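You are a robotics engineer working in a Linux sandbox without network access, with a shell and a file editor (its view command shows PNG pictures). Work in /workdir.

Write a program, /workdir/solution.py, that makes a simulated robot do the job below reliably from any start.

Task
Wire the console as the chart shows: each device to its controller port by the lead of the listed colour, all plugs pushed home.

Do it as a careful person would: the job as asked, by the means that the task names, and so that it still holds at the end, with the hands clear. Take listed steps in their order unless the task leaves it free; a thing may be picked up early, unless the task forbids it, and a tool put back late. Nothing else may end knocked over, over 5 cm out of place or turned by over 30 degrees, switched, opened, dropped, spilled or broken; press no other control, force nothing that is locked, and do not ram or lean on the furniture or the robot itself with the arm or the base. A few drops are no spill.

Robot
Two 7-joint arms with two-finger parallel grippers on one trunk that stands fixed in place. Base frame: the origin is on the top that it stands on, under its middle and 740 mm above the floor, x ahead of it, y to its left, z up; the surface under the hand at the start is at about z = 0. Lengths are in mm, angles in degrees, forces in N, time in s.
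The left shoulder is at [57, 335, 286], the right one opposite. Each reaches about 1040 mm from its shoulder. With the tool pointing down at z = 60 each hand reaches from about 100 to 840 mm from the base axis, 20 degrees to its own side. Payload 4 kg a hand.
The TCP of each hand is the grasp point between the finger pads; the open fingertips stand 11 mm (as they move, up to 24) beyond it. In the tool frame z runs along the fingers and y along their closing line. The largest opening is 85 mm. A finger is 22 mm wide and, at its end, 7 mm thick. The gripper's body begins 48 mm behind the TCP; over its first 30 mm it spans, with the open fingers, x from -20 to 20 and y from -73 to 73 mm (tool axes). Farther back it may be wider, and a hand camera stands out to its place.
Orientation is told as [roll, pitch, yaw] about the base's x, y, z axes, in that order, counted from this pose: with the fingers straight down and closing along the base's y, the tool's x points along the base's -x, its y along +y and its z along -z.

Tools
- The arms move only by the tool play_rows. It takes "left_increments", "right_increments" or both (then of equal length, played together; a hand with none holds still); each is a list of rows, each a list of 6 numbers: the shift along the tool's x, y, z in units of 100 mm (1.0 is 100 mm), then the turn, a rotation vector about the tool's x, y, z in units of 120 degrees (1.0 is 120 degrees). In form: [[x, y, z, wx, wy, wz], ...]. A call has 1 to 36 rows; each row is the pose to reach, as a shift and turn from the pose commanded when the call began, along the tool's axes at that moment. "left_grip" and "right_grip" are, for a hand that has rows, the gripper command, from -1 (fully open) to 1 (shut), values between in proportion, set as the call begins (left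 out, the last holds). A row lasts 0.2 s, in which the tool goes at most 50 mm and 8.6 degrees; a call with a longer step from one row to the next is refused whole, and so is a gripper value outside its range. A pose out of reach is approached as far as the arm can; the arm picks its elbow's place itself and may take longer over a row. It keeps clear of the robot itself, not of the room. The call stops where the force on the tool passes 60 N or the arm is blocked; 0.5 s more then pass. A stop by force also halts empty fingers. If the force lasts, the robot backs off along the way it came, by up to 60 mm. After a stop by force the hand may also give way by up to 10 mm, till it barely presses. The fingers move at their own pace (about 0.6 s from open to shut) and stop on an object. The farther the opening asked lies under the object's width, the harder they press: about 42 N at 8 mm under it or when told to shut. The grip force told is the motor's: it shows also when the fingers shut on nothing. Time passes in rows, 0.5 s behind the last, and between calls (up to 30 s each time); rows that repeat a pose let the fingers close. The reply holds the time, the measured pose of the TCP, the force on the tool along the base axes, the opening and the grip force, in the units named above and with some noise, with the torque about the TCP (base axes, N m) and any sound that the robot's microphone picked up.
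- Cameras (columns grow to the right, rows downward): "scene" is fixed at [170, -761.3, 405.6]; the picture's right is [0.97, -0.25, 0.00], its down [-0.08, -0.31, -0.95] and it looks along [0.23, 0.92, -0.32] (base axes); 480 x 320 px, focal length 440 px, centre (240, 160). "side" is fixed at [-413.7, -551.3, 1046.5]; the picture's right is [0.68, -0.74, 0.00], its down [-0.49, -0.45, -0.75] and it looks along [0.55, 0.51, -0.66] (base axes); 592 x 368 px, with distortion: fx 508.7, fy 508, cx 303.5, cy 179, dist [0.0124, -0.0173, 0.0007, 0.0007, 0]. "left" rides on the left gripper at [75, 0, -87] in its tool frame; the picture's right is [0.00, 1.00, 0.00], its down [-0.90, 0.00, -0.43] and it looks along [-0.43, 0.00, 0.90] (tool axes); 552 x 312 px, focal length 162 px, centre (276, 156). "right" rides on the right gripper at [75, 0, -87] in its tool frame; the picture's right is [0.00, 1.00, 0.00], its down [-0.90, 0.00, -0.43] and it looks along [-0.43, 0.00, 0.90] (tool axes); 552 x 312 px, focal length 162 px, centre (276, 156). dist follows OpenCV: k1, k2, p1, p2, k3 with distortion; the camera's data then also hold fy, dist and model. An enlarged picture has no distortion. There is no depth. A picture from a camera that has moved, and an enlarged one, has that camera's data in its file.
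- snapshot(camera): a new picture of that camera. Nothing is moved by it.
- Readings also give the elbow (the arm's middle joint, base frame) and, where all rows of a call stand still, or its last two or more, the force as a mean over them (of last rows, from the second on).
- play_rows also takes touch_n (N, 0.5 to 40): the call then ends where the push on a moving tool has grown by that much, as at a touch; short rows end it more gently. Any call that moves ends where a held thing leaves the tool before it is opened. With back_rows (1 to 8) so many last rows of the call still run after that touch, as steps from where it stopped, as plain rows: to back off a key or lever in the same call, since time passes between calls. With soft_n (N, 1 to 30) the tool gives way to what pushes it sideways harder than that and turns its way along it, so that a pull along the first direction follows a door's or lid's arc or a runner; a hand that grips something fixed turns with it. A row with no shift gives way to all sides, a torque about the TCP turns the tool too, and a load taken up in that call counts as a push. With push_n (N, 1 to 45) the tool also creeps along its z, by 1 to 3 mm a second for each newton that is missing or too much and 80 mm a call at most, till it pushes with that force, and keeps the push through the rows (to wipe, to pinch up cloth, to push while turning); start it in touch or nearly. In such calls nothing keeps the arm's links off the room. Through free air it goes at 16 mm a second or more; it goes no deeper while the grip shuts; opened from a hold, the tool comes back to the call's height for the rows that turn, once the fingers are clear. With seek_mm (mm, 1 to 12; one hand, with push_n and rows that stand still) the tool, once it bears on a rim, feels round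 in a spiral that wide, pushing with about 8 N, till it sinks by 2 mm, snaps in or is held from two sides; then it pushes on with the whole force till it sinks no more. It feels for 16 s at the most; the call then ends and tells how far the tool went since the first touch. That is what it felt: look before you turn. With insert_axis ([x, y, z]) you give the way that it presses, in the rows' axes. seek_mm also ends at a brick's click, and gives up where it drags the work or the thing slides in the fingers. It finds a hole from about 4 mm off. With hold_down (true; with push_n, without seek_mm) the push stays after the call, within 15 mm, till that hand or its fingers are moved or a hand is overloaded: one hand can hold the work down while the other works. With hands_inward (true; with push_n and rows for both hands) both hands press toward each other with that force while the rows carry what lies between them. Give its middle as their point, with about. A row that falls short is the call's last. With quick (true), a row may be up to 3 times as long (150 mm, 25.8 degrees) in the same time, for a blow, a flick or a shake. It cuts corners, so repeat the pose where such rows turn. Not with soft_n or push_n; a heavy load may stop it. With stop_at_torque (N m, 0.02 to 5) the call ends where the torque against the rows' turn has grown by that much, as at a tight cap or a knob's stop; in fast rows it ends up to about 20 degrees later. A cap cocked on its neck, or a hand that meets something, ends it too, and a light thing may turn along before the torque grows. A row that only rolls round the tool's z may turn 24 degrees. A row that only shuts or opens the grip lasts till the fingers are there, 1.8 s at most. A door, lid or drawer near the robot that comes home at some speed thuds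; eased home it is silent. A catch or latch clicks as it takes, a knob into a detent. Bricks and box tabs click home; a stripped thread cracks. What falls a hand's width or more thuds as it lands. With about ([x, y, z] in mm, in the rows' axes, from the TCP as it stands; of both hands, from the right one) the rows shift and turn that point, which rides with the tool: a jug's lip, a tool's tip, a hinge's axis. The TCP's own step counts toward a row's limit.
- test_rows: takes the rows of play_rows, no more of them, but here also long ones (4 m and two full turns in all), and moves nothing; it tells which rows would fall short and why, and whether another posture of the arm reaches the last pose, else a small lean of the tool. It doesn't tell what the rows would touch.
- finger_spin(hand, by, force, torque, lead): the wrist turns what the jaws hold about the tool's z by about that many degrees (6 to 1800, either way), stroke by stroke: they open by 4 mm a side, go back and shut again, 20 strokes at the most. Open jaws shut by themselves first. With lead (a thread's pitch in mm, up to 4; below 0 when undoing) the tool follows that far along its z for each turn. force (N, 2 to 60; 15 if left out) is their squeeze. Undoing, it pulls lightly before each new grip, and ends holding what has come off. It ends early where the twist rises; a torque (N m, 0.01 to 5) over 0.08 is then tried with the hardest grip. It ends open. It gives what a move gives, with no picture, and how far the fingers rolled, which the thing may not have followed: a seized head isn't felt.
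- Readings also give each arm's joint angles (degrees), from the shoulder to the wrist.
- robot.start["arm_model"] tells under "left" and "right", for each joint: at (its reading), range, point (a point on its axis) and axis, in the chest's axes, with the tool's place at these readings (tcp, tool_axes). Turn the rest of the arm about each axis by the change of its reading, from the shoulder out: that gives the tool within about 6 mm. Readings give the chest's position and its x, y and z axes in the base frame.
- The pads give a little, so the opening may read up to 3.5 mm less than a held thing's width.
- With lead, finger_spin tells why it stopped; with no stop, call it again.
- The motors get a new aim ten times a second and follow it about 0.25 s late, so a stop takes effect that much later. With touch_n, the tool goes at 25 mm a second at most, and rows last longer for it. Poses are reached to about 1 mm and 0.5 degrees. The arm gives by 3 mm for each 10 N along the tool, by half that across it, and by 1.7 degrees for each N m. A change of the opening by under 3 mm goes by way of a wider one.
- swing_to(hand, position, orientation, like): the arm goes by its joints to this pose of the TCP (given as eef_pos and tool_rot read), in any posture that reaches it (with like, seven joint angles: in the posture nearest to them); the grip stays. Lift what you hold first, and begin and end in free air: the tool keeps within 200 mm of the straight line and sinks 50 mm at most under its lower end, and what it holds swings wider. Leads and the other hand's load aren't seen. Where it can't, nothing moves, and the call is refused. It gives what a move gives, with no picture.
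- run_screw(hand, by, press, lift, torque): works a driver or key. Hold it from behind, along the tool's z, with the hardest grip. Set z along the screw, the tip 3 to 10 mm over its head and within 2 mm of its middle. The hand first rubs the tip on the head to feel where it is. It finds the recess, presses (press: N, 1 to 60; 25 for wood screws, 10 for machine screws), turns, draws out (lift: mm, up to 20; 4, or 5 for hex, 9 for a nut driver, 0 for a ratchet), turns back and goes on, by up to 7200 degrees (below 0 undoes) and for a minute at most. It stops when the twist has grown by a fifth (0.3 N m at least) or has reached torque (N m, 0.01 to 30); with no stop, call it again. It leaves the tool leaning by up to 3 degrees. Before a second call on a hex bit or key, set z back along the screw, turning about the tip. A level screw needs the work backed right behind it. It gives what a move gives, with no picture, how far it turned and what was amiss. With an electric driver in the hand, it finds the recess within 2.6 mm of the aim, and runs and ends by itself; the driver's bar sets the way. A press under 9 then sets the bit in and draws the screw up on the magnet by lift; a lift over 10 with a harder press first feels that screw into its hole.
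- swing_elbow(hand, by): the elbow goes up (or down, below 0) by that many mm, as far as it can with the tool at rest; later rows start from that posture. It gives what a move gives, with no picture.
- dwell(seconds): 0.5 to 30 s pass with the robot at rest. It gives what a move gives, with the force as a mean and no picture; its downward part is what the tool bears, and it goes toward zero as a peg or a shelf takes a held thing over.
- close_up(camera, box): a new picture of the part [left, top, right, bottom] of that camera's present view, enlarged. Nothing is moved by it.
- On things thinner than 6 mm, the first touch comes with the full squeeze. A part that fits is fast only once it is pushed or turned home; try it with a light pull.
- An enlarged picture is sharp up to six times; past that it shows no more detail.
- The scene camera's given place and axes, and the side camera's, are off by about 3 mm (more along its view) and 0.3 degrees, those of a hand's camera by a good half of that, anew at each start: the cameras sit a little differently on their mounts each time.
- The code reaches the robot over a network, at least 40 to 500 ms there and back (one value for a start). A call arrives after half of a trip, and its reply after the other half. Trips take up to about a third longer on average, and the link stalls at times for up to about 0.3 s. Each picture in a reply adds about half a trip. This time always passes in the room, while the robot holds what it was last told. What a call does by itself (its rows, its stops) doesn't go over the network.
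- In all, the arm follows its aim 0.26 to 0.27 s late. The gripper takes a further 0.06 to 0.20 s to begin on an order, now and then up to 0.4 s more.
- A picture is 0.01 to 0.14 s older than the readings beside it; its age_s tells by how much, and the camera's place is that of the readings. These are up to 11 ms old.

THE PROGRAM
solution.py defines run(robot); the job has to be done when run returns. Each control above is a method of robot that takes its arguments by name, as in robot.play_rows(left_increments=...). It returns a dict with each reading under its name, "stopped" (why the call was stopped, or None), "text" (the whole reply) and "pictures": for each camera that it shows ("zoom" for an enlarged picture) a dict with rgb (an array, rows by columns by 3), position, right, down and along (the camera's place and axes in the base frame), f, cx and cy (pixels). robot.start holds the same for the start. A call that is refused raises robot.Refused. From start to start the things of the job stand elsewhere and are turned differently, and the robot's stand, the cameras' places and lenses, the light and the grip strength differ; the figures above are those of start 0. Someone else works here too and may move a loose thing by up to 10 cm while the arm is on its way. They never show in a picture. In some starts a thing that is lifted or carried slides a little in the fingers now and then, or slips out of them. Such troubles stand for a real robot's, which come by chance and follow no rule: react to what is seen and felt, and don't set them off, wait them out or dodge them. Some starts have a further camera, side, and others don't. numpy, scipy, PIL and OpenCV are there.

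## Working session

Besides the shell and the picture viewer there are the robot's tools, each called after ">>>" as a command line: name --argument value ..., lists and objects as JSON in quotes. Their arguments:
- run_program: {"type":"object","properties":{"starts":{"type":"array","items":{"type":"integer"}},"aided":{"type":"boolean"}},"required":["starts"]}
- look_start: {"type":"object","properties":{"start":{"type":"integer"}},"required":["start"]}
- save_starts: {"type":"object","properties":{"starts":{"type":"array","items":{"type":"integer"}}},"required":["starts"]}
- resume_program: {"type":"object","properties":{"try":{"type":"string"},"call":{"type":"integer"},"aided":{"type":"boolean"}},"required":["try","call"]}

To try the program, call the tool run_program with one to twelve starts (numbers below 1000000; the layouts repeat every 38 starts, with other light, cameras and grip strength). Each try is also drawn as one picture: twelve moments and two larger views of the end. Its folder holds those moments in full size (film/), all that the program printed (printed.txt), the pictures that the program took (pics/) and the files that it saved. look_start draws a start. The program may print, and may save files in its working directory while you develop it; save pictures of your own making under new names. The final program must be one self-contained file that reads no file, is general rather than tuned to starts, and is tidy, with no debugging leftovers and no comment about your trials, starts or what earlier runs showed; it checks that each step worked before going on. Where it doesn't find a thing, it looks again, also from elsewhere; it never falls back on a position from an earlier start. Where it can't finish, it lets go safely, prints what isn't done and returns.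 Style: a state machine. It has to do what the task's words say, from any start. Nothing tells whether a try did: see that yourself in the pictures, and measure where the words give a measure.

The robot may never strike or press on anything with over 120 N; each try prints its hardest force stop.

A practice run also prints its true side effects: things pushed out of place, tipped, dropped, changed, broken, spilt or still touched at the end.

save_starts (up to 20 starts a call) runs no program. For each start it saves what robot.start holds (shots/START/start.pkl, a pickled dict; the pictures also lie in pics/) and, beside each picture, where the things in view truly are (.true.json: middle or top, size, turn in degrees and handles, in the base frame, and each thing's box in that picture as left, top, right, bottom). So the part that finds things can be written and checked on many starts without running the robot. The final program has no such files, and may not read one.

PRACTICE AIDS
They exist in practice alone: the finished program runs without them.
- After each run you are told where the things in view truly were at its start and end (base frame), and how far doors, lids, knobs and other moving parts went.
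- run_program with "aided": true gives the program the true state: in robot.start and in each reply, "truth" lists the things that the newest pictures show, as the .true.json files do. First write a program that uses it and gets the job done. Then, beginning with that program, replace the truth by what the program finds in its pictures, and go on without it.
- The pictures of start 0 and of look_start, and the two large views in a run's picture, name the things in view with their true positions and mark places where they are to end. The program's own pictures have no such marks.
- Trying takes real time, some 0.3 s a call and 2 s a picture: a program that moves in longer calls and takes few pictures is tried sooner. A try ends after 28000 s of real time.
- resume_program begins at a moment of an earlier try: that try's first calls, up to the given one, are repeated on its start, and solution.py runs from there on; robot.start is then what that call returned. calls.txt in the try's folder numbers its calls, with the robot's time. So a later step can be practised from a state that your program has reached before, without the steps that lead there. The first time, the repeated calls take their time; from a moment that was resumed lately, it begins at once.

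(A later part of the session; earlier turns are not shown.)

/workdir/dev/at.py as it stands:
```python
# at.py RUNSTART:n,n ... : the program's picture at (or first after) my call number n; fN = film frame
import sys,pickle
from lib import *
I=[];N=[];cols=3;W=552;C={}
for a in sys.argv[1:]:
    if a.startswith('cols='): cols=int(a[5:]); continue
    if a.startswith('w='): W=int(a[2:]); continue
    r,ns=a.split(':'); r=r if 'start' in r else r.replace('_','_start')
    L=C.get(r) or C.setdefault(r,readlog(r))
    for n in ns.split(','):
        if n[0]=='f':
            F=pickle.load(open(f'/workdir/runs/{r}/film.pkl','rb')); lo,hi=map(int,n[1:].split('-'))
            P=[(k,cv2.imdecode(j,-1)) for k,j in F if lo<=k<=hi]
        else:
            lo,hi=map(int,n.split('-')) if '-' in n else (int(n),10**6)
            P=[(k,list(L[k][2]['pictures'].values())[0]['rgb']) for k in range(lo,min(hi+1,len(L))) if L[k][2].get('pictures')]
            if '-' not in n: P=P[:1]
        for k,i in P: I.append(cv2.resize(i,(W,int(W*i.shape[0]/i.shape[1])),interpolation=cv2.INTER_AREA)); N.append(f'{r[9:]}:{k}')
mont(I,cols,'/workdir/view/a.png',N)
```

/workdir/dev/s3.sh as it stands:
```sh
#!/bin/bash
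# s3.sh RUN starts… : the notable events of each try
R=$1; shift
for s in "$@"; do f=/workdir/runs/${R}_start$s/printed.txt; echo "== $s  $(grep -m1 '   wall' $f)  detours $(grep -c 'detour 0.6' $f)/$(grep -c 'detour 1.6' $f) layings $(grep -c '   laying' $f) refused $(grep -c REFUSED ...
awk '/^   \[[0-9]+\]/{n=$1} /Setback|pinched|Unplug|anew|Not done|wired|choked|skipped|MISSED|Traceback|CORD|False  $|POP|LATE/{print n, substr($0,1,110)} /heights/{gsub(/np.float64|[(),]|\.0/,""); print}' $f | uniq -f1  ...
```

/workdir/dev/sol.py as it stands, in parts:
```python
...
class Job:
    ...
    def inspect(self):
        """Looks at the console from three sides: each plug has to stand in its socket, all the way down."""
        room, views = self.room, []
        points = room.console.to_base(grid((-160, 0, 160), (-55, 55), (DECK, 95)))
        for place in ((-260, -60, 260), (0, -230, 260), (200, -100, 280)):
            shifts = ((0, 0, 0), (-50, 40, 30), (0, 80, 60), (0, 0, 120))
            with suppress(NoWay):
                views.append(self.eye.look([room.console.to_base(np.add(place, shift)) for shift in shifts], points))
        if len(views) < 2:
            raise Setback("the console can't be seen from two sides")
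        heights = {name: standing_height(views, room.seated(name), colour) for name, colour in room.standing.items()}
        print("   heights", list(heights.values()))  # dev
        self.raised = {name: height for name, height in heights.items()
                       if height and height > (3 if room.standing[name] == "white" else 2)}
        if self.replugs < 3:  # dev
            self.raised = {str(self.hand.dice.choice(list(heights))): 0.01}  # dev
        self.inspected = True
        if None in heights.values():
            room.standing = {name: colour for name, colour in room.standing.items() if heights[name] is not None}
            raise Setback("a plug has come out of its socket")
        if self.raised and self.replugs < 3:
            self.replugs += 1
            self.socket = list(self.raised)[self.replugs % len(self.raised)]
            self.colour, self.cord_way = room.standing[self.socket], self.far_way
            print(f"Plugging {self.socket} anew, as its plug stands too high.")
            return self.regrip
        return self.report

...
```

>>> run_program --starts '[79,39,45,48,55,62]'

```text
start 79: the program ran to its end; ended at 1602 s after 763 calls; force stops 0; side effects: none; picture: runs/022_start79/film.png
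truly, at the start (base frame, mm): green lead middle [386.0, 539.0, 3.0]; green plug middle [389.0, 422.0, 7.0], turned -171.0 degrees; green plug middle [423.0, 424.0, 7.0], turned -168.0 degrees; yellow lead middle [216.0, 536.0, 3.0]; yellow plug middle [165.0, 430.0, 6.0], turned 164.0 degrees; yellow plug middle [198.0, 418.0, 6.0], turned 163.0 degrees; blue lead middle [507.0, 562.0, 2.0]; blue plug middle [509.0, 443.0, 7.0], turned -167.0 degrees; blue plug middle [543.0, 448.0, 7.0], turned 2.0 degrees; white lead middle [334.0, 559.0, 3.0]; white plug middle [316.0, 432.0, 7.0], turned -54.0 degrees; white plug middle [350.0, 451.0, 7.0], turned 177.0 degrees; red lead middle [239.0, 577.0, 6.0]; red plug middle [246.0, 458.0, 7.0], turned -176.0 degrees; red plug middle [279.0, 465.0, 6.0], turned -171.0 degrees; wiring chart middle [572.0, 171.0, 133.0], turned -89.0 degrees
truly, at the end (base frame, mm): green lead middle [235.0, 281.0, 67.0]; green plug middle [340.0, 306.0, 58.0], turned 172.0 degrees; green plug middle [257.0, 289.0, 58.0], turned -144.0 degrees; yellow lead middle [283.0, 203.0, 78.0]; yellow plug middle [248.0, 215.0, 58.0], turned -114.0 degrees; yellow plug middle [332.0, 244.0, 58.0], turned 144.0 degrees; blue lead middle [292.0, 213.0, 83.0]; blue plug middle [324.0, 183.0, 58.0], turned -91.0 degrees; blue plug middle [262.0, 325.0, 58.0], turned -67.0 degrees; white lead middle [255.0, 47.0, 62.0]; white plug middle [316.0, 121.0, 58.0], turned 150.0 degrees; white plug middle [233.0, 97.0, 58.0], turned -150.0 degrees; red lead middle [288.0, 107.0, 71.0]; red plug middle [241.0, 171.0, 61.0], turned 68.0 degrees; red plug middle [308.0, 60.0, 58.0], turned 59.0 degrees; wiring console middle [284.0, 188.0, 32.0], turned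 -97.0 degrees
                                                                                                                                                                                                                                                                                                                                                                                                                                                                                                                                                                                                                                                                                                                                                                                                                                                                                                                                                                                                                                                                                                                                                                                                                                                                                                                                                                                                                                                                                                                                                                                                                                                                                                                                                                                                                                                                                                                                                                                                                                                                                                                                                                                                                                                                                                                                                                                                                                                                                 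                                                                                                       real 1947 s

start 39: the program ran to its end; ended at 1958 s after 958 calls; force stops 0; side effects: none; picture: runs/022_start39/film.png
truly, at the start (base frame, mm): green lead middle [395.0, 304.0, 2.0]; green plug middle [386.0, 185.0, 7.0], turned -6.0 degrees; green plug middle [421.0, 188.0, 7.0], turned 2.0 degrees; yellow lead middle [158.0, 297.0, 2.0]; yellow plug middle [104.0, 192.0, 7.0], turned -27.0 degrees; yellow plug middle [137.0, 180.0, 7.0], turned -53.0 degrees; blue lead middle [542.0, 300.0, 2.0]; blue plug middle [527.0, 181.0, 7.0], turned -175.0 degrees; blue plug middle [562.0, 182.0, 7.0], turned -6.0 degrees; white lead middle [339.0, 307.0, 2.0]; white plug middle [316.0, 191.0, 7.0], turned -162.0 degrees; white plug middle [351.0, 188.0, 7.0], turned -10.0 degrees; red lead middle [281.0, 311.0, 2.0]; red plug middle [240.0, 198.0, 7.0], turned -106.0 degrees; red plug middle [274.0, 191.0, 7.0], turned -15.0 degrees; wiring console middle [297.0, -37.0, 32.0], turned -94.0 degrees
truly, at the end (base frame, mm): green lead middle [309.0, 39.0, 68.0]; green plug middle [264.0, 62.0, 58.0], turned -141.0 degrees; green plug middle [346.0, 84.0, 58.0], turned -58.0 degrees; yellow lead middle [306.0, 29.0, 79.0]; yellow plug middle [259.0, -12.0, 58.0], turned 55.0 degrees; yellow plug middle [341.0, 22.0, 58.0], turned 23.0 degrees; blue lead middle [298.0, 14.0, 85.0]; blue plug middle [337.0, -40.0, 58.0], turned -90.0 degrees; blue plug middle [267.0, 99.0, 58.0], turned 52.0 degrees; white lead middle [325.0, -168.0, 65.0]; white plug middle [333.0, -101.0, 58.0], turned -34.0 degrees; white plug middle [251.0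, -130.0, 58.0], turned 119.0 degrees; red lead middle [290.0, -157.0, 85.0]; red plug middle [329.0, -163.0, 58.0], turned 101.0 degrees; red plug middle [256.0, -57.0, 58.0], turned -126.0 degrees; wiring console middle [297.0, -37.0, 32.0], turned -94.0 degrees
truly, parts that move: door lever turns from 0 (shut) to 40 (open) degrees: -0 at the start, -0 to -0 on the way, -0 at the end
                                                                                                                                                                                                                                                                                                                                                                                                                                                                                                                                                                                                                                                                                                                                                                                                                                                                                                                                                                                                                                                                                                                                                                                                                                                                                                                                                                                                                                                                                                                                                                                                                                                                                                                                                                                                                                                                                                                                                                                                                                                                                      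                                                                                                                                                                                                                                                                                                                                                                                                                                                                                                  real 2561 s

start 45: the program ran to its end; ended at 1982 s after 855 calls; force stops 0; side effects: none; picture: runs/022_start45/film.png
truly, at the start (base frame, mm): green lead middle [410.0, 395.0, 2.0]; green plug middle [391.0, 277.0, 7.0], turned -137.0 degrees; green plug middle [426.0, 277.0, 7.0], turned -5.0 degrees; yellow lead middle [186.0, 365.0, 2.0]; yellow plug middle [139.0, 255.0, 7.0], turned -28.0 degrees; yellow plug middle [173.0, 246.0, 7.0], turned -28.0 degrees; blue lead middle [501.0, 399.0, 2.0]; blue plug middle [522.0, 282.0, 7.0], turned -158.0 degrees; blue plug middle [555.0, 293.0, 7.0], turned 12.0 degrees; white lead middle [317.0, 367.0, 2.0]; white plug middle [323.0, 247.0, 7.0], turned -65.0 degrees; white plug middle [357.0, 254.0, 7.0], turned 7.0 degrees; red lead middle [254.0, 406.0, 2.0]; red plug middle [229.0, 289.0, 7.0], turned -157.0 degrees; red plug middle [263.0, 287.0, 7.0], turned -7.0 degrees; wiring chart middle [559.0, 21.0, 133.0], turned -93.0 degrees
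truly, at the end (base frame, mm): green lead middle [284.0, 76.0, 107.0]; green plug middle [283.0, 118.0, 58.0], turned 162.0 degrees; green plug middle [366.0, 134.0, 58.0], turned 21.0 degrees; yellow lead middle [267.0, 84.0, 72.0]; yellow plug middle [357.0, 72.0, 58.0], turned 37.0 degrees; yellow plug middle [272.0, 45.0, 58.0], turned -158.0 degrees; blue lead middle [289.0, 25.0, 100.0]; blue plug middle [348.0, 11.0, 58.0], turned 10.0 degrees; blue plug middle [288.0, 155.0, 58.0], turned 134.0 degrees; white lead middle [218.0, -199.0, 34.0]; white plug middle [174.0, -313.0, 7.0], turned -106.0 degrees; white plug middle [255.0, -73.0, 58.0], turned -144.0 degrees; red lead middle [280.0, -90.0, 61.0]; red plug middle [266.0, 0.0, 58.0], turned 65.0 degrees; red plug middle [330.0, -112.0, 58.0], turned -88.0 degrees; green t-shirt middle [290.0, -643.0, 25.0]
                                                                                                                                                                                                                                                                                                                                                                                                                                                                                                                                                                                                                                                                                                                                                                                                                                                                                                                                                                                                                                                                                                                                                                                                                                                                                                                                                                                                                                                                                                                                                                        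                                                                                                                                                                                                                                                                                                                                                                                                                                                                                                                                                                                                                                                                                                                                                                                                                                                                                                                                                                                                                real 2328 s

start 48: the program ran to its end; ended at 1665 s after 734 calls; force stops 0; side effects: none; picture: runs/022_start48/film.png
truly, at the start (base frame, mm): green lead middle [574.0, 209.0, 2.0]; green plug middle [478.0, 138.0, 7.0], turned 179.0 degrees; green plug middle [502.0, 113.0, 7.0], turned -50.0 degrees; yellow lead middle [385.0, 414.0, 2.0]; yellow plug middle [314.0, 319.0, 7.0], turned -36.0 degrees; yellow plug middle [345.0, 302.0, 7.0], turned -62.0 degrees; blue lead middle [652.0, 100.0, 2.0]; blue plug middle [565.0, 19.0, 7.0], turned 145.0 degrees; blue plug middle [592.0, -3.0, 7.0], turned -46.0 degrees; white lead middle [516.0, 254.0, 2.0]; white plug middle [420.0, 183.0, 7.0], turned -109.0 degrees; white plug middle [445.0, 158.0, 7.0], turned -50.0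 degrees; red lead middle [470.0, 343.0, 2.0]; red plug middle [385.0, 258.0, 7.0], turned 167.0 degrees; red plug middle [413.0, 238.0, 7.0], turned -40.0 degrees; wiring console middle [271.0, 40.0, 32.0], turned -138.0 degrees
truly, at the end (base frame, mm): green lead middle [303.0, 90.0, 91.0]; green plug middle [390.0, 93.0, 58.0], turned -167.0 degrees; green plug middle [317.0, 134.0, 58.0], turned 115.0 degrees; yellow lead middle [314.0, 44.0, 78.0]; yellow plug middle [261.0, 85.0, 58.0], turned 179.0 degrees; yellow plug middle [344.0, 52.0, 58.0], turned -72.0 degrees; blue lead middle [274.0, 82.0, 69.0]; blue plug middle [344.0, 159.0, 58.0], turned -135.0 degrees; blue plug middle [298.0, 10.0, 58.0], turned -13.0 degrees; white lead middle [166.0, -58.0, 55.0]; white plug middle [173.0, 6.0, 58.0], turned -152.0 degrees; white plug middle [252.0, -31.0, 58.0], turned -38.0 degrees; red lead middle [193.0, -9.0, 86.0]; red plug middle [228.0, 55.0, 58.0], turned 84.0 degrees; red plug middle [205.0, -72.0, 58.0], turned -26.0 degrees; wiring console middle [271.0, 40.0, 32.0], turned -138.0 degrees
                                                                                                                                                                                                                                                                                                                                                                                                                                                                                                                                                                                                                                                                                                                                                                                                                                                                                                                                                                                                                                                                                                                                                                                                                                                                                                                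                                                                                                                                                                                                                                                                                                                                                                                                                                                                                                                                                                                                                                                                                                                                                                                                                                                                                                                                                                                                                                                                                                                                                                                                                                                                        real 2013 s

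start 55: the program ran to its end; ended at 2355 s after 984 calls; force stops 0; side effects: none; picture: runs/022_start55/film.png
truly, at the start (base frame, mm): green lead middle [398.0, 360.0, 4.0]; green plug middle [387.0, 241.0, 7.0], turned -4.0 degrees; green plug middle [421.0, 243.0, 6.0], turned 8.0 degrees; yellow lead middle [196.0, 336.0, 3.0]; yellow plug middle [169.0, 220.0, 6.0], turned -7.0 degrees; yellow plug middle [198.0, 218.0, 6.0], turned -3.0 degrees; blue lead middle [456.0, 318.0, 2.0]; blue plug middle [483.0, 201.0, 7.0], turned -158.0 degrees; blue plug middle [514.0, 214.0, 7.0], turned 15.0 degrees; white lead middle [351.0, 358.0, 3.0]; white plug middle [320.0, 239.0, 6.0], turned -9.0 degrees; white plug middle [354.0, 244.0, 7.0], turned -4.0 degrees; red lead middle [232.0, 321.0, 3.0]; red plug middle [242.0, 203.0, 6.0], turned -169.0 degrees; red plug middle [276.0, 209.0, 6.0], turned -167.0 degrees; wiring console middle [297.0, -15.0, 32.0], turned -82.0 degrees
truly, at the end (base frame, mm): green lead middle [304.0, 98.0, 69.0]; green plug middle [244.0, 76.0, 58.0], turned -142.0 degrees; green plug middle [320.0, 114.0, 58.0], turned 129.0 degrees; yellow lead middle [292.0, 69.0, 68.0]; yellow plug middle [254.0, 2.0, 58.0], turned 32.0 degrees; yellow plug middle [328.0, 52.0, 58.0], turned -57.0 degrees; blue lead middle [241.0, -5.0, 88.0]; blue plug middle [336.0, -9.0, 58.0], turned -168.0 degrees; blue plug middle [239.0, 112.0, 58.0], turned -152.0 degrees; white lead middle [312.0, -138.0, 71.0]; white plug middle [345.0, -71.0, 58.0], turned 79.0 degrees; white plug middle [270.0, -116.0, 58.0], turned -138.0 degrees; red lead middle [280.0, -138.0, 67.0]; red plug middle [353.0, -132.0, 58.0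], turned 156.0 degrees; red plug middle [260.0, -42.0, 58.0], turned 137.0 degrees; wiring console middle [297.0, -15.0, 32.0], turned -82.0 degrees
truly, parts that move: door lever turns from 0 (shut) to 40 (open) degrees: -0 at the start, -0 to -0 on the way, -0 at the end
                                                                                                                                                                                                                                                                                                                                                                                                                                                                                                                                                                                                                                                                                                                                                                                                                                                                                                                                                                                                                                                                                                                                                                                                                                                                                                                                                                                                                                                                                                                                                                                                                                                                                                                                                                                                                                                                                                                                                                                                                                                                                                                                                                                                         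                                                                                                                                                                                                                                                                                                                                                                               real 2580 s

start 62: the program ran to its end; ended at 1856 s after 833 calls; force stops 0; side effects: none; picture: runs/022_start62/film.png
truly, at the start (base frame, mm): green lead middle [565.0, 205.0, 2.0]; green plug middle [470.0, 134.0, 7.0], turned -109.0 degrees; green plug middle [494.0, 109.0, 7.0], turned -50.0 degrees; yellow lead middle [407.0, 361.0, 3.0]; yellow plug middle [293.0, 329.0, 6.0], turned 113.0 degrees; yellow plug middle [306.0, 296.0, 6.0], turned 113.0 degrees; blue lead middle [620.0, 137.0, 2.0]; blue plug middle [521.0, 70.0, 7.0], turned 136.0 degrees; blue plug middle [544.0, 45.0, 7.0], turned -54.0 degrees; white lead middle [512.0, 270.0, 2.0]; white plug middle [426.0, 188.0, 7.0], turned -174.0 degrees; white plug middle [453.0, 167.0, 7.0], turned -43.0 degrees; red lead middle [441.0, 351.0, 5.0]; red plug middle [382.0, 254.0, 6.0], turned 159.0 degrees; red plug middle [409.0, 231.0, 6.0], turned 158.0 degrees; wiring console middle [263.0, 43.0, 32.0], turned -131.0 degrees
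truly, at the end (base frame, mm): green lead middle [342.0, 346.0, 72.0]; green plug middle [407.0, 301.0, 58.0], turned -113.0 degrees; green plug middle [323.0, 310.0, 58.0], turned -131.0 degrees; yellow lead middle [327.0, 312.0, 71.0]; yellow plug middle [292.0, 243.0, 59.0], turned -22.0 degrees; yellow plug middle [381.0, 245.0, 59.0], turned -93.0 degrees; blue lead middle [341.0, 279.0, 96.0]; blue plug middle [338.0, 344.0, 58.0], turned -172.0 degrees; blue plug middle [354.0, 189.0, 58.0], turned -78.0 degrees; white lead middle [307.0, 73.0, 76.0]; white plug middle [241.0, 135.0, 58.0], turned -116.0 degrees; white plug middle [329.0, 133.0, 58.0], turned 18.0 degrees; red lead middle [233.0, 124.0, 78.0]; red plug middle [302.0, 77.0, 58.0], turned -118.0 degrees; red plug middle [273.0, 202.0, 58.0], turned -48.0 degrees; wiring console middle [318.0, 206.0, 32.0], turned -115.0 degrees
truly, parts that move: door lever turns from 0 (shut) to 40 (open) degrees: -0 at the start, -0 to -0 on the way, -0 at the end
                                                                                                                                                                                                                                                                                                                                                                                                                                                                                                                                                                                                                                                                                                                                                                                                                                                                                                                                                                                                                                                                                                                                                                                                                                                                                                                                                                                                         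                                                                                                                                                                                                                                                                                                                                                                                                                                                                                                                                                                                                                                                                                                                                                                                                                                                                                                                                                                                                                                                                                                                                                                               real 2372 s
```

```bash
cd /workdir/dev
for s in 79 45 62; do echo "== $s"; awk '/^   \[[0-9]+\]/{n=$1} /heights/{on=1} on && /Setback|pinched|Unplug|anew|Not done|wired|choked|MISSED|Traceback|depth|POP|leant|heard: pop|is home/{print n, substr($0,1,75)} /heights/{gsub(/np.float64|[(),]|\.0/,""); print}' ../runs/022_start$s/printed.txt | sed 's/Setback in//; s/   */ /g; s/, as its plug stands too high//' | cut -c1-80 | tr '\n' '|' | cut -c1-3800; echo; done
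```

```text
== 79
 heights [1 1 -1 2 -2 1 -2 0 -2 0]|[550] Plugging IN 4 anew.|[555] [555] t=1359.0 (4) play_ l [266.3, 217.1, 102.2] F [-0.3, 0.3, 0.3] w 12|[574] depth 15.0 tips 5.9 spring 0.0 True |[574] The yellow plug is home in IN 4.| heights [1 1 -1 2 -2 1 -2 0 -2 1]|[590] Plugging IN 1 anew.|[596] [596] t=1437.7 (3) play_ l [274.2, 338.4, 102.7] F [-0.1, 0.4, -0.7] w 1|[615] depth 13.7 tips 5.6 spring 0.1 True |[615] The blue plug is home in IN 1.| heights [1 3 -2 2 -2 -2 0 -2 1 0]|[631] Plugging OUT 3 anew.|[636] [636] t=1516.0 (4) play_ l [250.8, 93.8, 103.0] F [-0.2, 0.3, -0.8] w 13|[662] depth 14.1 tips 6.0 spring 0.2 True |[662] The white plug is home in OUT 3.| heights [3 -1 2 -2 -2 1 -1 2 1 2]|[676] The console is wired as the chart shows.|

== 45
 heights [2 -2 -1 0 0 -1 -1 -1 1 -1]|[506] Plugging OUT 3 anew.|[514] [514] t=1325.6 (8) play_ l [274.2, -77.0, 104.4] F [0.3, 0.6, -0.6] w 12|[518] 'gauge': it can't be seen how the plug sits in the fingers.|[520] 'lay_down': a cord holds the hand back.|[522] 'lay_down': a cord holds the hand back.|[524] 'lay_down': a cord holds the hand back.|[526] 'lay_down': a cord holds the hand back.|[528] 'lay_down': a cord holds the hand back.|[557] Unplugging the lead, as no loose white plug is found.|[562] [562] t=1469.0 (3) play_ l [358.7, -48.5, 103.4] F [-0.3, 0.5, 0.6] w 12|[579] depth 17.1 tips 2.0 spring 0.0 True |[579] The white plug is home in OUT 3.|[601] 'gauge': the hand has no room at READY LAMP.|[638] 'take': the fingers closed to 0 mm, not on a plug.|[647] Traceback (most recent call last):|[647] 'approach': OpenCV(4.12.0) /io/opencv/modules/imgproc/src/imgwar|[653] Traceback (most recent call last):|[653] 'approach': OpenCV(4.12.0) /io/opencv/modules/imgproc/src/imgwar|[659] Traceback (most recent call last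):|[659] 'approach': OpenCV(4.12.0) /io/opencv/modules/imgproc/src/imgwar|[665] Traceback (most recent call last):|[665] 'approach': OpenCV(4.12.0) /io/opencv/modules/imgproc/src/imgwar|[671] Traceback (most recent call last):|[671] 'approach': OpenCV(4.12.0) /io/opencv/modules/imgproc/src/imgwar|[677] Traceback (most recent call last):|[677] 'approach': OpenCV(4.12.0) /io/opencv/modules/imgproc/src/imgwar|[683] Traceback (most recent call last):|[683] 'approach': OpenCV(4.12.0) /io/opencv/modules/imgproc/src/imgwar|[689] Traceback (most recent call last):|[689] 'approach': OpenCV(4.12.0) /io/opencv/modules/imgproc/src/imgwar|[695] Traceback (most recent call last):|[695] 'approach': OpenCV(4.12.0) /io/opencv/modules/imgproc/src/imgwar|[701] Traceback (most recent call last):|[701] 'approach': OpenCV(4.12.0) /io/opencv/modules/imgproc/src/imgwar|[707] Traceback (most recent call last):|[707] 'approach': OpenCV(4.12.0) /io/opencv/modules/imgproc/src/imgwar|[713] Traceback (most recent call last):|[713] 'approach': OpenCV(4.12.0) /io/opencv/modules/imgproc/src/imgwar|[721] Traceback (most recent call last):|[721] 'approach': OpenCV(4.12.0) /io/opencv/modules/imgproc/src/imgwar|[727] Traceback (most recent call last):|[727] 'approach': OpenCV(4.12.0) /io/opencv/modules/imgproc/src/imgwar|[733] Traceback (most recent call last):|[733] 'approach': OpenCV(4.12.0) /io/opencv/modules/imgproc/src/imgwar|[739] Traceback (most recent call last):|[739] 'approach': OpenCV(4.12.0) /io/opencv/modules/imgproc/src/imgwar|[745] Traceback (most recent call last):|[745] 'approach': OpenCV(4.12.0) /io/opencv/modules/imgproc/src/imgwar|[751] Traceback (most recent call last):|[751] 'approach': OpenCV(4.12.0) /io/opencv/modules/imgproc/src/imgwar|[751] Not done: the white lead isn't in READY LAMP;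 the plugs haven't had their |

== 62
 heights [2 2 -1 -1 0 1 1 -1 0 -1]|[525] Plugging READY LAMP anew.|[530] [530] t=1337.1 (3) play_ l [344.2, 125.8, 102.8] F [-0.5, -0.1, 0.6] w 1|[571] depth 17.4 tips 8.3 spring -0.3 True |[571] The white plug is home in READY LAMP.| heights [1 -1 -1 1 0 2 -1 0 -1 1]|[583] Plugging BUZZER anew.|[588] [588] t=1469.7 (4) play_ l [318.3, 69.8, 102.8] F [0.3, 0.0, -0.4] w 13.|[608] depth 16.9 tips 3.7 spring -1.0 False |[612] 'choke_up': the red plug slipped out of the fingers.|[624] 'take': the fingers came down on something.|[636] 'take': the fingers came down on something.|[648] 'take': the fingers came down on something.|[663] 'lay_down': a swing ended early: stopped (left hand): the held t|[698] depth 15.7 tips 3.8 spring -0.1 True |[698] The red plug is home in BUZZER.| heights [1 -1 1 1 3 -1 0 -1 1 -1]|[710] Plugging READY LAMP anew.|[716] [716] t=1773.7 (3) play_ l [334.9, 149.2, 102.9] F [-1.1, -0.2, 0.1] w 1|[742] depth 19.6 tips 0.8 spring 0.0 True |[742] The white plug is home in READY LAMP.| heights [1 -1 0 0 1 -1 0 -1 -1 1]|[754] The console is wired as the chart shows.|
```

```bash
cd /workdir/runs; grep -m1 -A16 Traceback 022_start45/printed.txt | grep -v '\^' | cut -c1-150 | tail -9; echo; grep -n -E "console 0" 022_start62/printed.txt | cut -c1-60 | tr '\n' '|'; echo; sed -n '1,/red plug is home in OUT 1/p' 022_start79/printed.txt | tail -22 | cut -c1-150; cd ../dev;  ./s3.sh 022 79 | head -12
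```

```text
  File "solution.py", line 1383, in pinches
    for place in bare_cords(view, self.room, plug, colour, reach):
  File "solution.py", line 1161, in bare_cords
    scores = view.sample(own, lines).mean(2) - np.maximum(view.sample(own, beside), clutter(view, room, beside)).max((0, 3))
  File "solution.py", line 725, in sample
    return lookup(image, self.project(points))
  File "solution.py", line 732, in lookup
    values = cv2.remap(image, padded, None, cv2.INTER_LINEAR, borderMode=cv2.BORDER_REPLICATE)
cv2.error: OpenCV(4.12.0) /io/opencv/modules/imgproc/src/imgwarp.cpp:1703: error: (-215:Assertion failed) !_map1.empty() in function 'remap'

25:   console 0.67 3 0.0|118:   console 0.67 2 0.1|230:   console 0.63 3 0.3|363:   console 0.59 3 0.3|498:   console 0.62 190 187.9|633:   console 0.71 3 0.3|729:   console 0.71 3 0.7|813:   console 0.72 3 0.5|868:   console 0.68 3 0.3|885:   console 0.7 3 0.2|902:   console 0.7 3 0.2|919:   console 0.66 3 0.4|989:   console 0.71 3 0.3|1051:   console 0.71 3 0.3|
   [155] close_up
   over {}
   ring [-0.7  0.6]
   [156] t=348.5 (1) play_ l [263.1, 185.7, 96.6] F [0.0, 0.2, 0.3] w 12.9 q [15, 37, 16, 123, -37, 63, -7]
   [157] t=350.1 (2) play_ l [262.3, 184.5, 90.8] F [-0.2, 0.0, 1.3] w 12.9 q [15, 38, 16, 123, -37, 62, -7] stopped in row 5 (left hand): the force o
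   [158] t=351.0 (1) play_ l [262.3, 184.5, 90.7] F [0.8, -0.1, 1.0] w 12.9 q [15, 38, 16, 123, -37, 62, -7]
   [159] t=363.0 (16) play_ l [256.8, 179.6, 91.4] F [0.0, 0.9, -1.0] w 12.9 q [16, 37, 15, 124, -38, 61, -7]
   swept False
   [160] t=364.2 (2) play_ l [256.8, 180.2, 97.7] F [0.3, 0.0, -1.2] w 12.9 q [15, 36, 15, 124, -37, 63, -7]
   [161] close_up
   over {}
   ring [-0.7  0.5]
   [162] t=365.4 (1) play_ l [256.8, 182.5, 94.6] F [-0.6, 0.2, -0.3] w 12.9 q [15, 37, 15, 124, -37, 62, -7]
   [163] t=367.2 (2) play_ l [256.8, 182.1, 86.6] F [0.8, -1.2, -1.3] w 12.9 q [14, 38, 15, 124, -38, 61, -6] stopped in row 6 (left hand): the force 
   feel 3.7
   [164] t=369.4 (3) play_ l [256.9, 182.2, 82.5] F [0.3, -2.8, 4.0] w 12.9 q [14, 39, 15, 124, -38, 61, -5]
   thrust 6 7.7 [0.6 0.2]
   [165] t=371.6 (3) play_ l [256.1, 181.6, 77.4] F [-2.2, -1.3, 28.1] w 12.9 q [13, 40, 14, 124, -39, 61, -4] heard: snap
   [166] close_up
   [167] t=374.0 (4) play_ l [255.8, 181.5, 77.9] F [-1.8, -3.5, -0.1] w 12.9 q [14, 40, 14, 124, -39, 60, -5]
   depth 12.5 tips 6.7 spring 0.2 True  
The red plug is home in OUT 1.
== 79     wall 75 [ -1. 213.] -89  detours 3/1 layings 7 refused 5 leant 0 thuds 0
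      1 [147]    depth 12.8 tips 7.2 spring 0.3 False  
      1 [177] Taking yellow at [-308.  -58.] slant 70 cost 381 False CORD
      1 [196] Taking yellow at [-379. -218.] slant 70 cost 389 False CORD
      1 [215] Taking yellow at [-301. -203.] slant 70 cost 398 False CORD
      1 [234] Taking yellow at [-380. -323.] slant 70 cost 401 False CORD
      1 [253] Taking yellow at [-394.  169.] slant 90 cost 387 False CORD
      1 [270] Setback in 'lay_down': no good place is found for the yellow plug.
      1 [343] Setback in 'take': the yellow plug isn't where it was seen.
      1 [356] Setback in 'take': the fingers closed to 2 mm, not on a plug.
      1 [378] Setback in 'gauge': the hand has no room at GUARD SWITCH.
      1 [394] Setback in 'take': the fingers closed to 0 mm, not on a plug.
```

```bash
cd /workdir/dev; python3 at.py 022_79:142-166,673-676 cols=4 w=420; sed -n '/\[141\]/,/\[152\]/p' ../runs/022_start79/printed.txt | cut -c1-130; echo; awk 'NR>=363 && NR<=498' ../runs/022_start62/printed.txt | grep -E "t=" | awk '{f=$0; sub(/.*F \[/,"",f); sub(/\].*/,"",f); split(f,a,", "); if (a[1]*a[1]+a[2]*a[2]>25) print}' | cut -c1-140
```

```text
   [141] t=329.0 (3) play_ l [256.2, 180.7, 98.4] F [0.0, 0.5, 1.0] w 12.9 q [17, 36, 17, 124, -38, 63, -7]
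   [142] close_up
   over {}
   ring [-0.8  0.7]
   [143] t=330.2 (2) play_ l [256.5, 181.8, 95.4] F [0.6, -0.6, -0.4] w 12.9 q [17, 37, 17, 124, -38, 63, -7]
   [144] t=332.1 (3) play_ l [255.8, 181.8, 86.1] F [-0.2, 0.0, -3.0] w 12.9 q [16, 38, 17, 124, -39, 61, -6] stopped in row 7 (le
   feel 5.0
   [145] t=334.3 (4) play_ l [255.4, 181.1, 77.9] F [-1.8, 2.4, 28.4] w 12.9 q [15, 40, 16, 124, -39, 61, -4]
   [146] close_up
   [147] t=336.7 (4) play_ l [255.6, 181.3, 78.6] F [-1.9, -1.9, 0.7] w 12.9 q [16, 39, 16, 124, -39, 60, -4]
   depth 12.8 tips 7.2 spring 0.3 False  
   [148] t=338.7 (3) play_ l [256.6, 182.1, 103.5] F [-0.2, 0.1, -0.7] w 12.9 q [16, 35, 17, 124, -37, 64, -8]
   [149] t=339.9 (2) play_ l [257.4, 183.3, 173.4] F [0.4, -0.3, -0.1] w 12.9 q [18, 25, 19, 121, -32, 74, -16]
   [150] close_up
   [151] t=340.9 (1) play_ l [256.7, 183.4, 147.2] F [-0.1, -0.3, 0.1] w 12.9 q [17, 29, 18, 122, -33, 70, -13]
   [152] close_up

   [345] t=856.8 (3) swing l [296.1, 120.6, 364.9] F [1.5, 7.1, -7.7] w 12.9 q [3, -6, 3, 117, 136, -77, 115]
```

View /workdir/view/a.png

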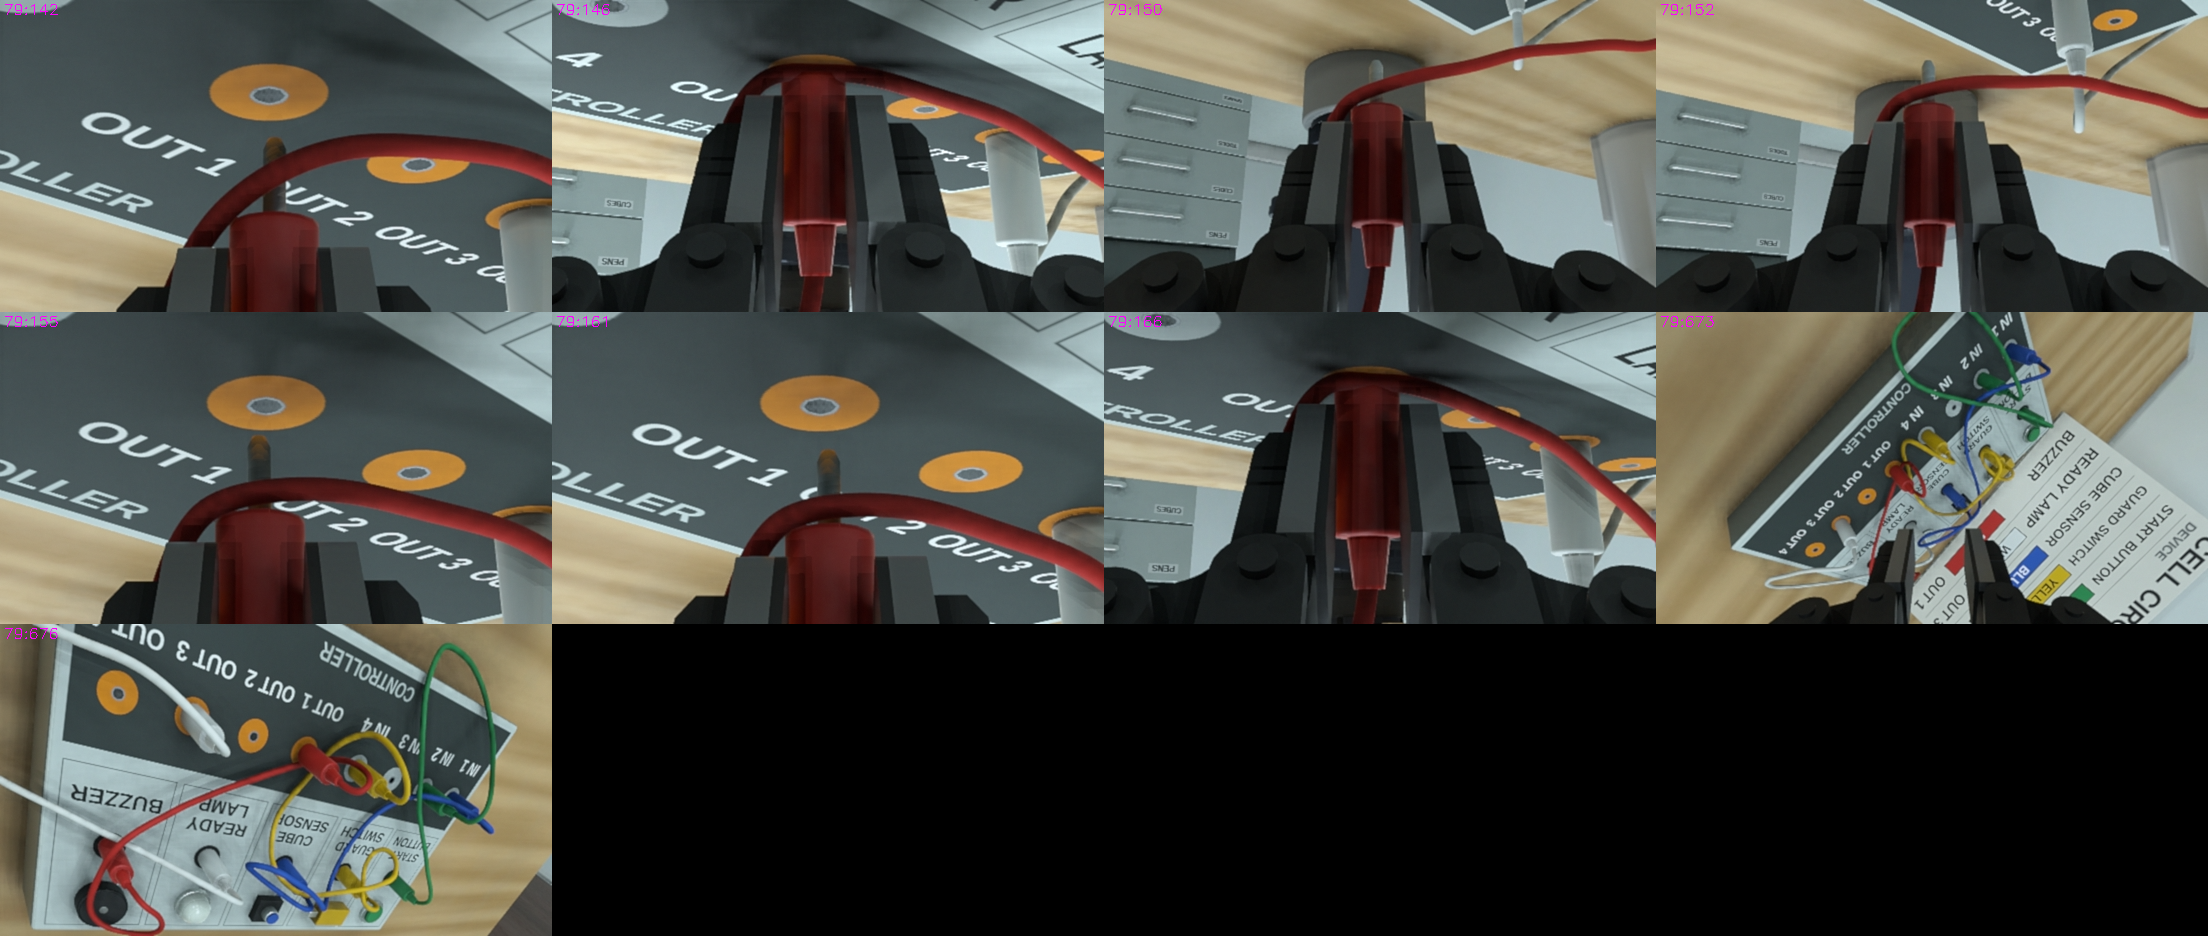

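```bash
cd /workdir/dev; sed -n '/\[337\]/,/\[356\]/p' ../runs/022_start62/printed.txt | cut -c1-150 | grep -v -E "close_up|snapshot|REFUSED"; sed -n '/Taking/p' ../runs/022_start62/printed.txt | sed -n 9,12p; cat wrap.py | head -50; cat g_data.py | head -40
```

```text
   near 1.0 [ 0.1 -1. ] 0.0
   [338] t=819.3 (1) play_ l [560.4, 95.2, 43.4] F [0.6, 0.3, -0.3] w 26.0 q [3, 52, -24, 129, -6, -45, 26]
   [339] t=821.4 (1) play_ l [558.4, 95.2, 25.7] F [-0.4, 0.6, 0.1] w 26.0 q [3, 55, -24, 129, -5, -48, 26]
   [340] t=822.6 (1) play_ l [559.1, 95.0, 25.4] F [0.0, -0.2, 0.5] w 12.9 q [3, 55, -24, 129, -5, -48, 26]
   [341] t=823.9 (2) play_ l [558.1, 95.5, 99.7] F [-0.7, 0.8, 0.1] w 12.9 q [2, 42, -26, 130, -8, -36, 25]
   detour 0.6
   detour 1.0
   detour 1.6
   [342] t=846.0 (16) swing l [486.8, 68.8, 257.7] F [-1.4, -0.2, -0.7] w 12.9 q [7, 17, -4, 137, 55, -43, 53]
   [343] t=851.1 (11) swing l [398.6, 170.1, 379.0] F [0.7, 1.4, -0.3] w 12.9 q [-17, 1, 10, 135, 102, -76, 101]
   [344] t=854.1 (6) swing l [342.4, 192.6, 352.5] F [0.0, 0.5, 0.1] w 12.9 q [-10, -5, 4, 117, 138, -76, 108]
   [345] t=856.8 (3) swing l [296.1, 120.6, 364.9] F [1.5, 7.1, -7.7] w 12.9 q [3, -6, 3, 117, 136, -77, 115]
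   [346] t=858.5 (3) swing l [342.9, 193.3, 352.8] F [0.1, -0.1, -0.8] w 12.9 q [-4, -5, 10, 117, 138, -76, 107]
Setback in 'throw': a cord holds the hand back.
   [347] t=870.4 (9) swing l [302.2, 275.4, 217.0] F [-0.3, -0.3, -0.3] w 12.9 q [25, 14, 45, 120, 153, -75, 91]
   [348] t=874.2 (5) swing l [261.6, 358.0, 82.0] F [-0.8, 0.1, 0.3] w 12.9 q [72, 65, 68, 125, 157, -59, 75]
   laying 3 [-260. -280.] -109 134
   [349] t=875.7 (3) play_ l [231.3, 406.2, 43.8] F [-0.1, 0.0, 0.2] w 12.9 q [65, 68, 62, 134, 151, -44, 80]
   [350] t=877.7 (4) play_ l [233.5, 407.1, 29.8] F [1.3, -0.3, 0.8] w 12.9 q [63, 70, 59, 133, 149, -42, 80] stopped in row 6 (left hand): the force 
   [351] t=879.0 (2) play_ l [233.1, 407.4, 29.6] F [0.1, -0.1, 1.1] w 26.3 q [63, 70, 59, 133, 149, -42, 80]
   [352] t=880.3 (2) play_ l [233.5, 407.6, 102.7] F [0.7, 1.1, 0.2] w 26.3 q [68, 61, 71, 134, 161, -50, 79]
   detour 0.6
   detour 1.0
   detour 1.6
   [353] t=886.2 (2) swing l [343.4, 424.3, 222.3] F [-0.8, -0.4, 0.0] w 26.3 q [37, 42, 84, 105, 154, -87, 56]
   drift -36
   found [(-264.0, -265.0, 6.0, -145)]
   detour 0.6
   detour 1.0
   detour 1.6
Setback in 'approach': there is no free way for the arm.
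   [356] t=896.0 (3) swing l [292.9, 4.8, 376.7] F [-1.0, 1.0, -0.5] w 26.3 q [70, 25, 36, 68, 161, -108, 3]
Taking yellow at [-321. -118.] slant 35 cost 161 True 
Taking blue at [-190.  175.] slant 50 cost 461 True 
Taking blue at [-313. -212.] slant 110 cost 79 False 
Taking blue at [-406. -101.] slant 90 cost 12 False 


# ======== DEV RECORDER
import pickle as _pk, time as _tm, traceback as _tb
class _Rec:
    def __init__(s, robot):
        s.r = robot; s.start = robot.start; s.Refused = robot.Refused; s.log = [('start', {}, s._slim(robot.start), 0)]; s.n = 0; s.film = []
        s.cam = 'side' if 'side' in s.start['pictures'] else 'scene'; p = s.start['pictures'][s.cam]
        l = (grid((130, 520), (-250, 330), (0, 260)) - p['position']) @ np.column_stack([p[k] for k in ('right', 'down', 'along')]); px = [p['cx'], p['cy']] + p['f'] * l[:, :2] / l[:, 2:]
        sz = p['rgb'].shape[1::-1]; s.box = np.clip([px.min(0), px.max(0)], 0, sz).ravel().tolist()
    def _slim(s, o):
        o = dict(o); o['pictures'] = {k: {**v, 'rgb': cv2.imencode('.png', v['rgb'])[1]} for k, v in o.get('pictures', {}).items()}; return o
    def __getattr__(s, name):
        def f(**kw):
            t = _tm.time(); s.n += 1
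            try: o = getattr(s.r, name)(**kw)
            except s.r.Refused as e:
                print(f'   [{s.n}] {name} REFUSED', e); s.log.append((name, kw, {'refused': str(e)}, 0)); raise
            s.log.append((name, kw, s._slim(o), _tm.time() - t))
            if 'left_eef_pos' in o:
                h = 'right' if kw.get('hand') == 'right' or 'right_increments' in kw else 'left'
                ex = [l[:150] for l in o['text'].split('\n') if not l.startswith(('time_s', 'left_', 'right_', 'chest', 'left joints', 'right joints'))]
                print(f'   [{s.n}] t={o["time_s"]} ({_tm.time()-t:.0f}) {name[:5]} {h[0]}', o[h + '_eef_pos'], 'F', o[h + '_force'], 'w', o[h + '_grip_width'], 'q', np.round(o[h + '_joint angles']).astype(int).tolist(), *ex)
                if name == 'swing_to' and h == 'left' and o['left_grip_width'] < 15:
                    z = s.r.close_up(camera=s.cam, box=s.box); s.film.append((s.n, cv2.imencode('.jpg', z['pictures']['zoom']['rgb'])[1])); s.log[-1][2]['film_truth'] = z.get('truth')
            else: print(f'   [{s.n}] {name}')
            return o
        return f
_run = run
def run(robot):
    r = _Rec(robot); t = _tm.time()
    try: _run(r)
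    except Exception: print(_tb.format_exc())
    _pk.dump(r.log, open('log.pkl', 'wb'))
    _pk.dump(r.film, open('film.pkl', 'wb'))
    print(' ' * 4000 + 'real %.0f s' % (_tm.time() - t))
# collects the gauge pictures of runs into gauge.pkl
from lib import *
import re,os
D=pickle.load(open('gauge.pkl','rb')) if os.path.exists('gauge.pkl') else {}
for r in sorted(sum([glob.glob(f'/workdir/runs/{a}*') for a in sys.argv[1:]],[])):
    r=os.path.basename(r); L=readlog(r); V=views(L[:30])
    c,_=find_console(V[0],[330,90]); c,_=fit_console(V[:1],c)
    c,m=fit_console([V[k] for k in (3,4,7,8)],c,True); w=panel_colour(V[4],c)
    rows=open(f'/workdir/runs/{r}/printed.txt').read().split('\n'); n=0; first=False
    for i,l in enumerate(rows):
        x=re.match(r'\s+\[(\d+)\]',l)
        if x: n=int(x[1])
        x=re.match(r'Taking (\w+) .* slant (\d+)',l)
        if x: col,slant,back,first=x[1],int(x[2]),0,True
        if l.startswith(('Unplugging','Plugging the')): slant,back,first=35,2,True
        if l.startswith('   gauge'):
            nxt=[y.strip()[:40] for y in rows[i+1:i+45] if re.match(r'\s*(feel|thrust|depth|Setback|gauge|The )',y)][:4]
            pics=[{**L[k][2]['pictures']['zoom'],'rgb':cv2.imencode('.png',L[k][2]['pictures']['zoom']['rgb'])[1]} for k in (n,n-2)]
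            o=L[n-1][2]; pose=np.array(o['left_eef_pos']),Rotation.from_euler('xyz',o['left_tool_rot'],degrees=True).as_matrix()@TOOL_DOWN
            D[r[:4]+r[9:],n]=dict(pics=pics,pose=pose,mount=m,white=w,col=col,slant=slant,back=back,first=first,line=l.strip(),nxt=nxt); first=False
pickle.dump(D,open('gauge.pkl','wb')); print(len(D))
```

```bash
cd /workdir/dev; python3 at.py 022_62:f300-352 cols=4 w=400; python3 -c "
from PIL import Image; print(Image.open('/workdir/view/a.png').size)"
```

```text
(2208, 1041)
```

```bash
cd /workdir/dev; python3 at.py 022_62:f300-348 cols=4 w=330; sed -n '/\[318\]/,/\[337\]/p' ../runs/022_start62/printed.txt | cut -c1-130 | grep -v -E "close_up|snapshot|REFUSED|detour" | tail -22; grep -n "console 0.62" -B8 ../runs/022_start62/printed.txt | cut -c1-100 | head -12
```

```text
   [318] t=772.9 (2) swing l [389.9, 410.6, 233.2] F [0.7, -1.0, -0.4] w 25.6 q [-13, 4, 3, 118, -4, 50, 18]
   drift -51
   found [(-406.0, -101.0, 6.0, 160)]
   [321] t=777.8 (2) swing l [427.0, 400.3, 88.6] F [0.4, -0.6, -0.2] w 25.6 q [4, 28, 20, 118, -16, 36, -2]
Taking blue at [-406. -101.] slant 90 cost 12 False 
   near 0.99 [-0.8 -1.2] 1.0
   [323] t=781.0 (1) play_ l [451.4, 413.3, 43.8] F [0.0, 0.1, -0.2] w 25.6 q [0, 36, 16, 115, -19, 31, 3]
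   [324] t=783.1 (1) play_ l [451.6, 412.5, 25.4] F [0.0, -0.7, -0.3] w 25.6 q [-2, 39, 15, 116, -20, 28, 4]
   [325] t=784.4 (1) play_ l [451.7, 412.8, 25.6] F [-0.5, 0.6, 0.1] w 12.9 q [-2, 39, 15, 116, -20, 28, 4]
   [326] t=785.6 (2) play_ l [452.1, 413.5, 99.7] F [1.0, 0.5, 1.0] w 12.9 q [2, 30, 20, 113, -15, 40, -1]
   [327] t=797.3 (9) swing l [562.3, 98.6, 89.1] F [0.3, 0.2, -0.2] w 12.9 q [24, 45, -1, 81, 0, 54, 15]
   laying 2 [-240.  220.] 91 71
   [328] t=798.8 (2) play_ l [585.1, 81.4, 43.1] F [-0.5, 1.4, 0.4] w 12.9 q [25, 52, 0, 75, 0, 53, 14]
   [329] t=800.7 (3) play_ l [584.1, 81.2, 25.4] F [-1.1, 1.1, 1.2] w 12.9 q [25, 54, 0, 76, 1, 50, 14]
   [330] t=801.8 (1) play_ l [584.1, 81.2, 25.4] F [-0.1, 0.6, 0.1] w 26.0 q [25, 54, 0, 76, 1, 50, 14]
   [331] t=803.0 (1) play_ l [584.3, 81.2, 100.1] F [0.3, 0.1, -0.4] w 26.0 q [25, 47, -1, 74, 1, 59, 14]
   [332] t=806.9 (2) swing l [525.1, 79.2, 233.6] F [0.7, 0.3, -0.3] w 26.0 q [41, 28, 16, 85, -4, 60, -26]
   drift 9
   found [(-238.0, 207.0, 6.0, 101)]
   [335] t=813.0 (2) swing l [528.1, 95.9, 148.7] F [-0.3, 0.3, -0.2] w 26.0 q [20, 26, -5, 116, -7, 11, 2]
   [336] t=816.8 (2) swing l [531.7, 112.5, 64.6] F [0.0, 0.1, 0.2] w 26.0 q [1, 48, -26, 135, -5, -47, 25]
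Taking blue at [-238.  207.] slant 42 cost 360 True 
490-   found [(-264.0, -265.0, 6.0, -145)]
491-   detour 0.6
492-   detour 1.0
493-   detour 1.6
494-Setback in 'approach': there is no free way for the arm.
495-   [356] t=896.0 (3) swing l [292.9, 4.8, 376.7] F [-1.0, 1.0, -0.5] w 26.3 q [70, 25, 36, 68, 1
496-   [357] close_up
497-   [358] close_up
498:   console 0.62 190 187.9
```

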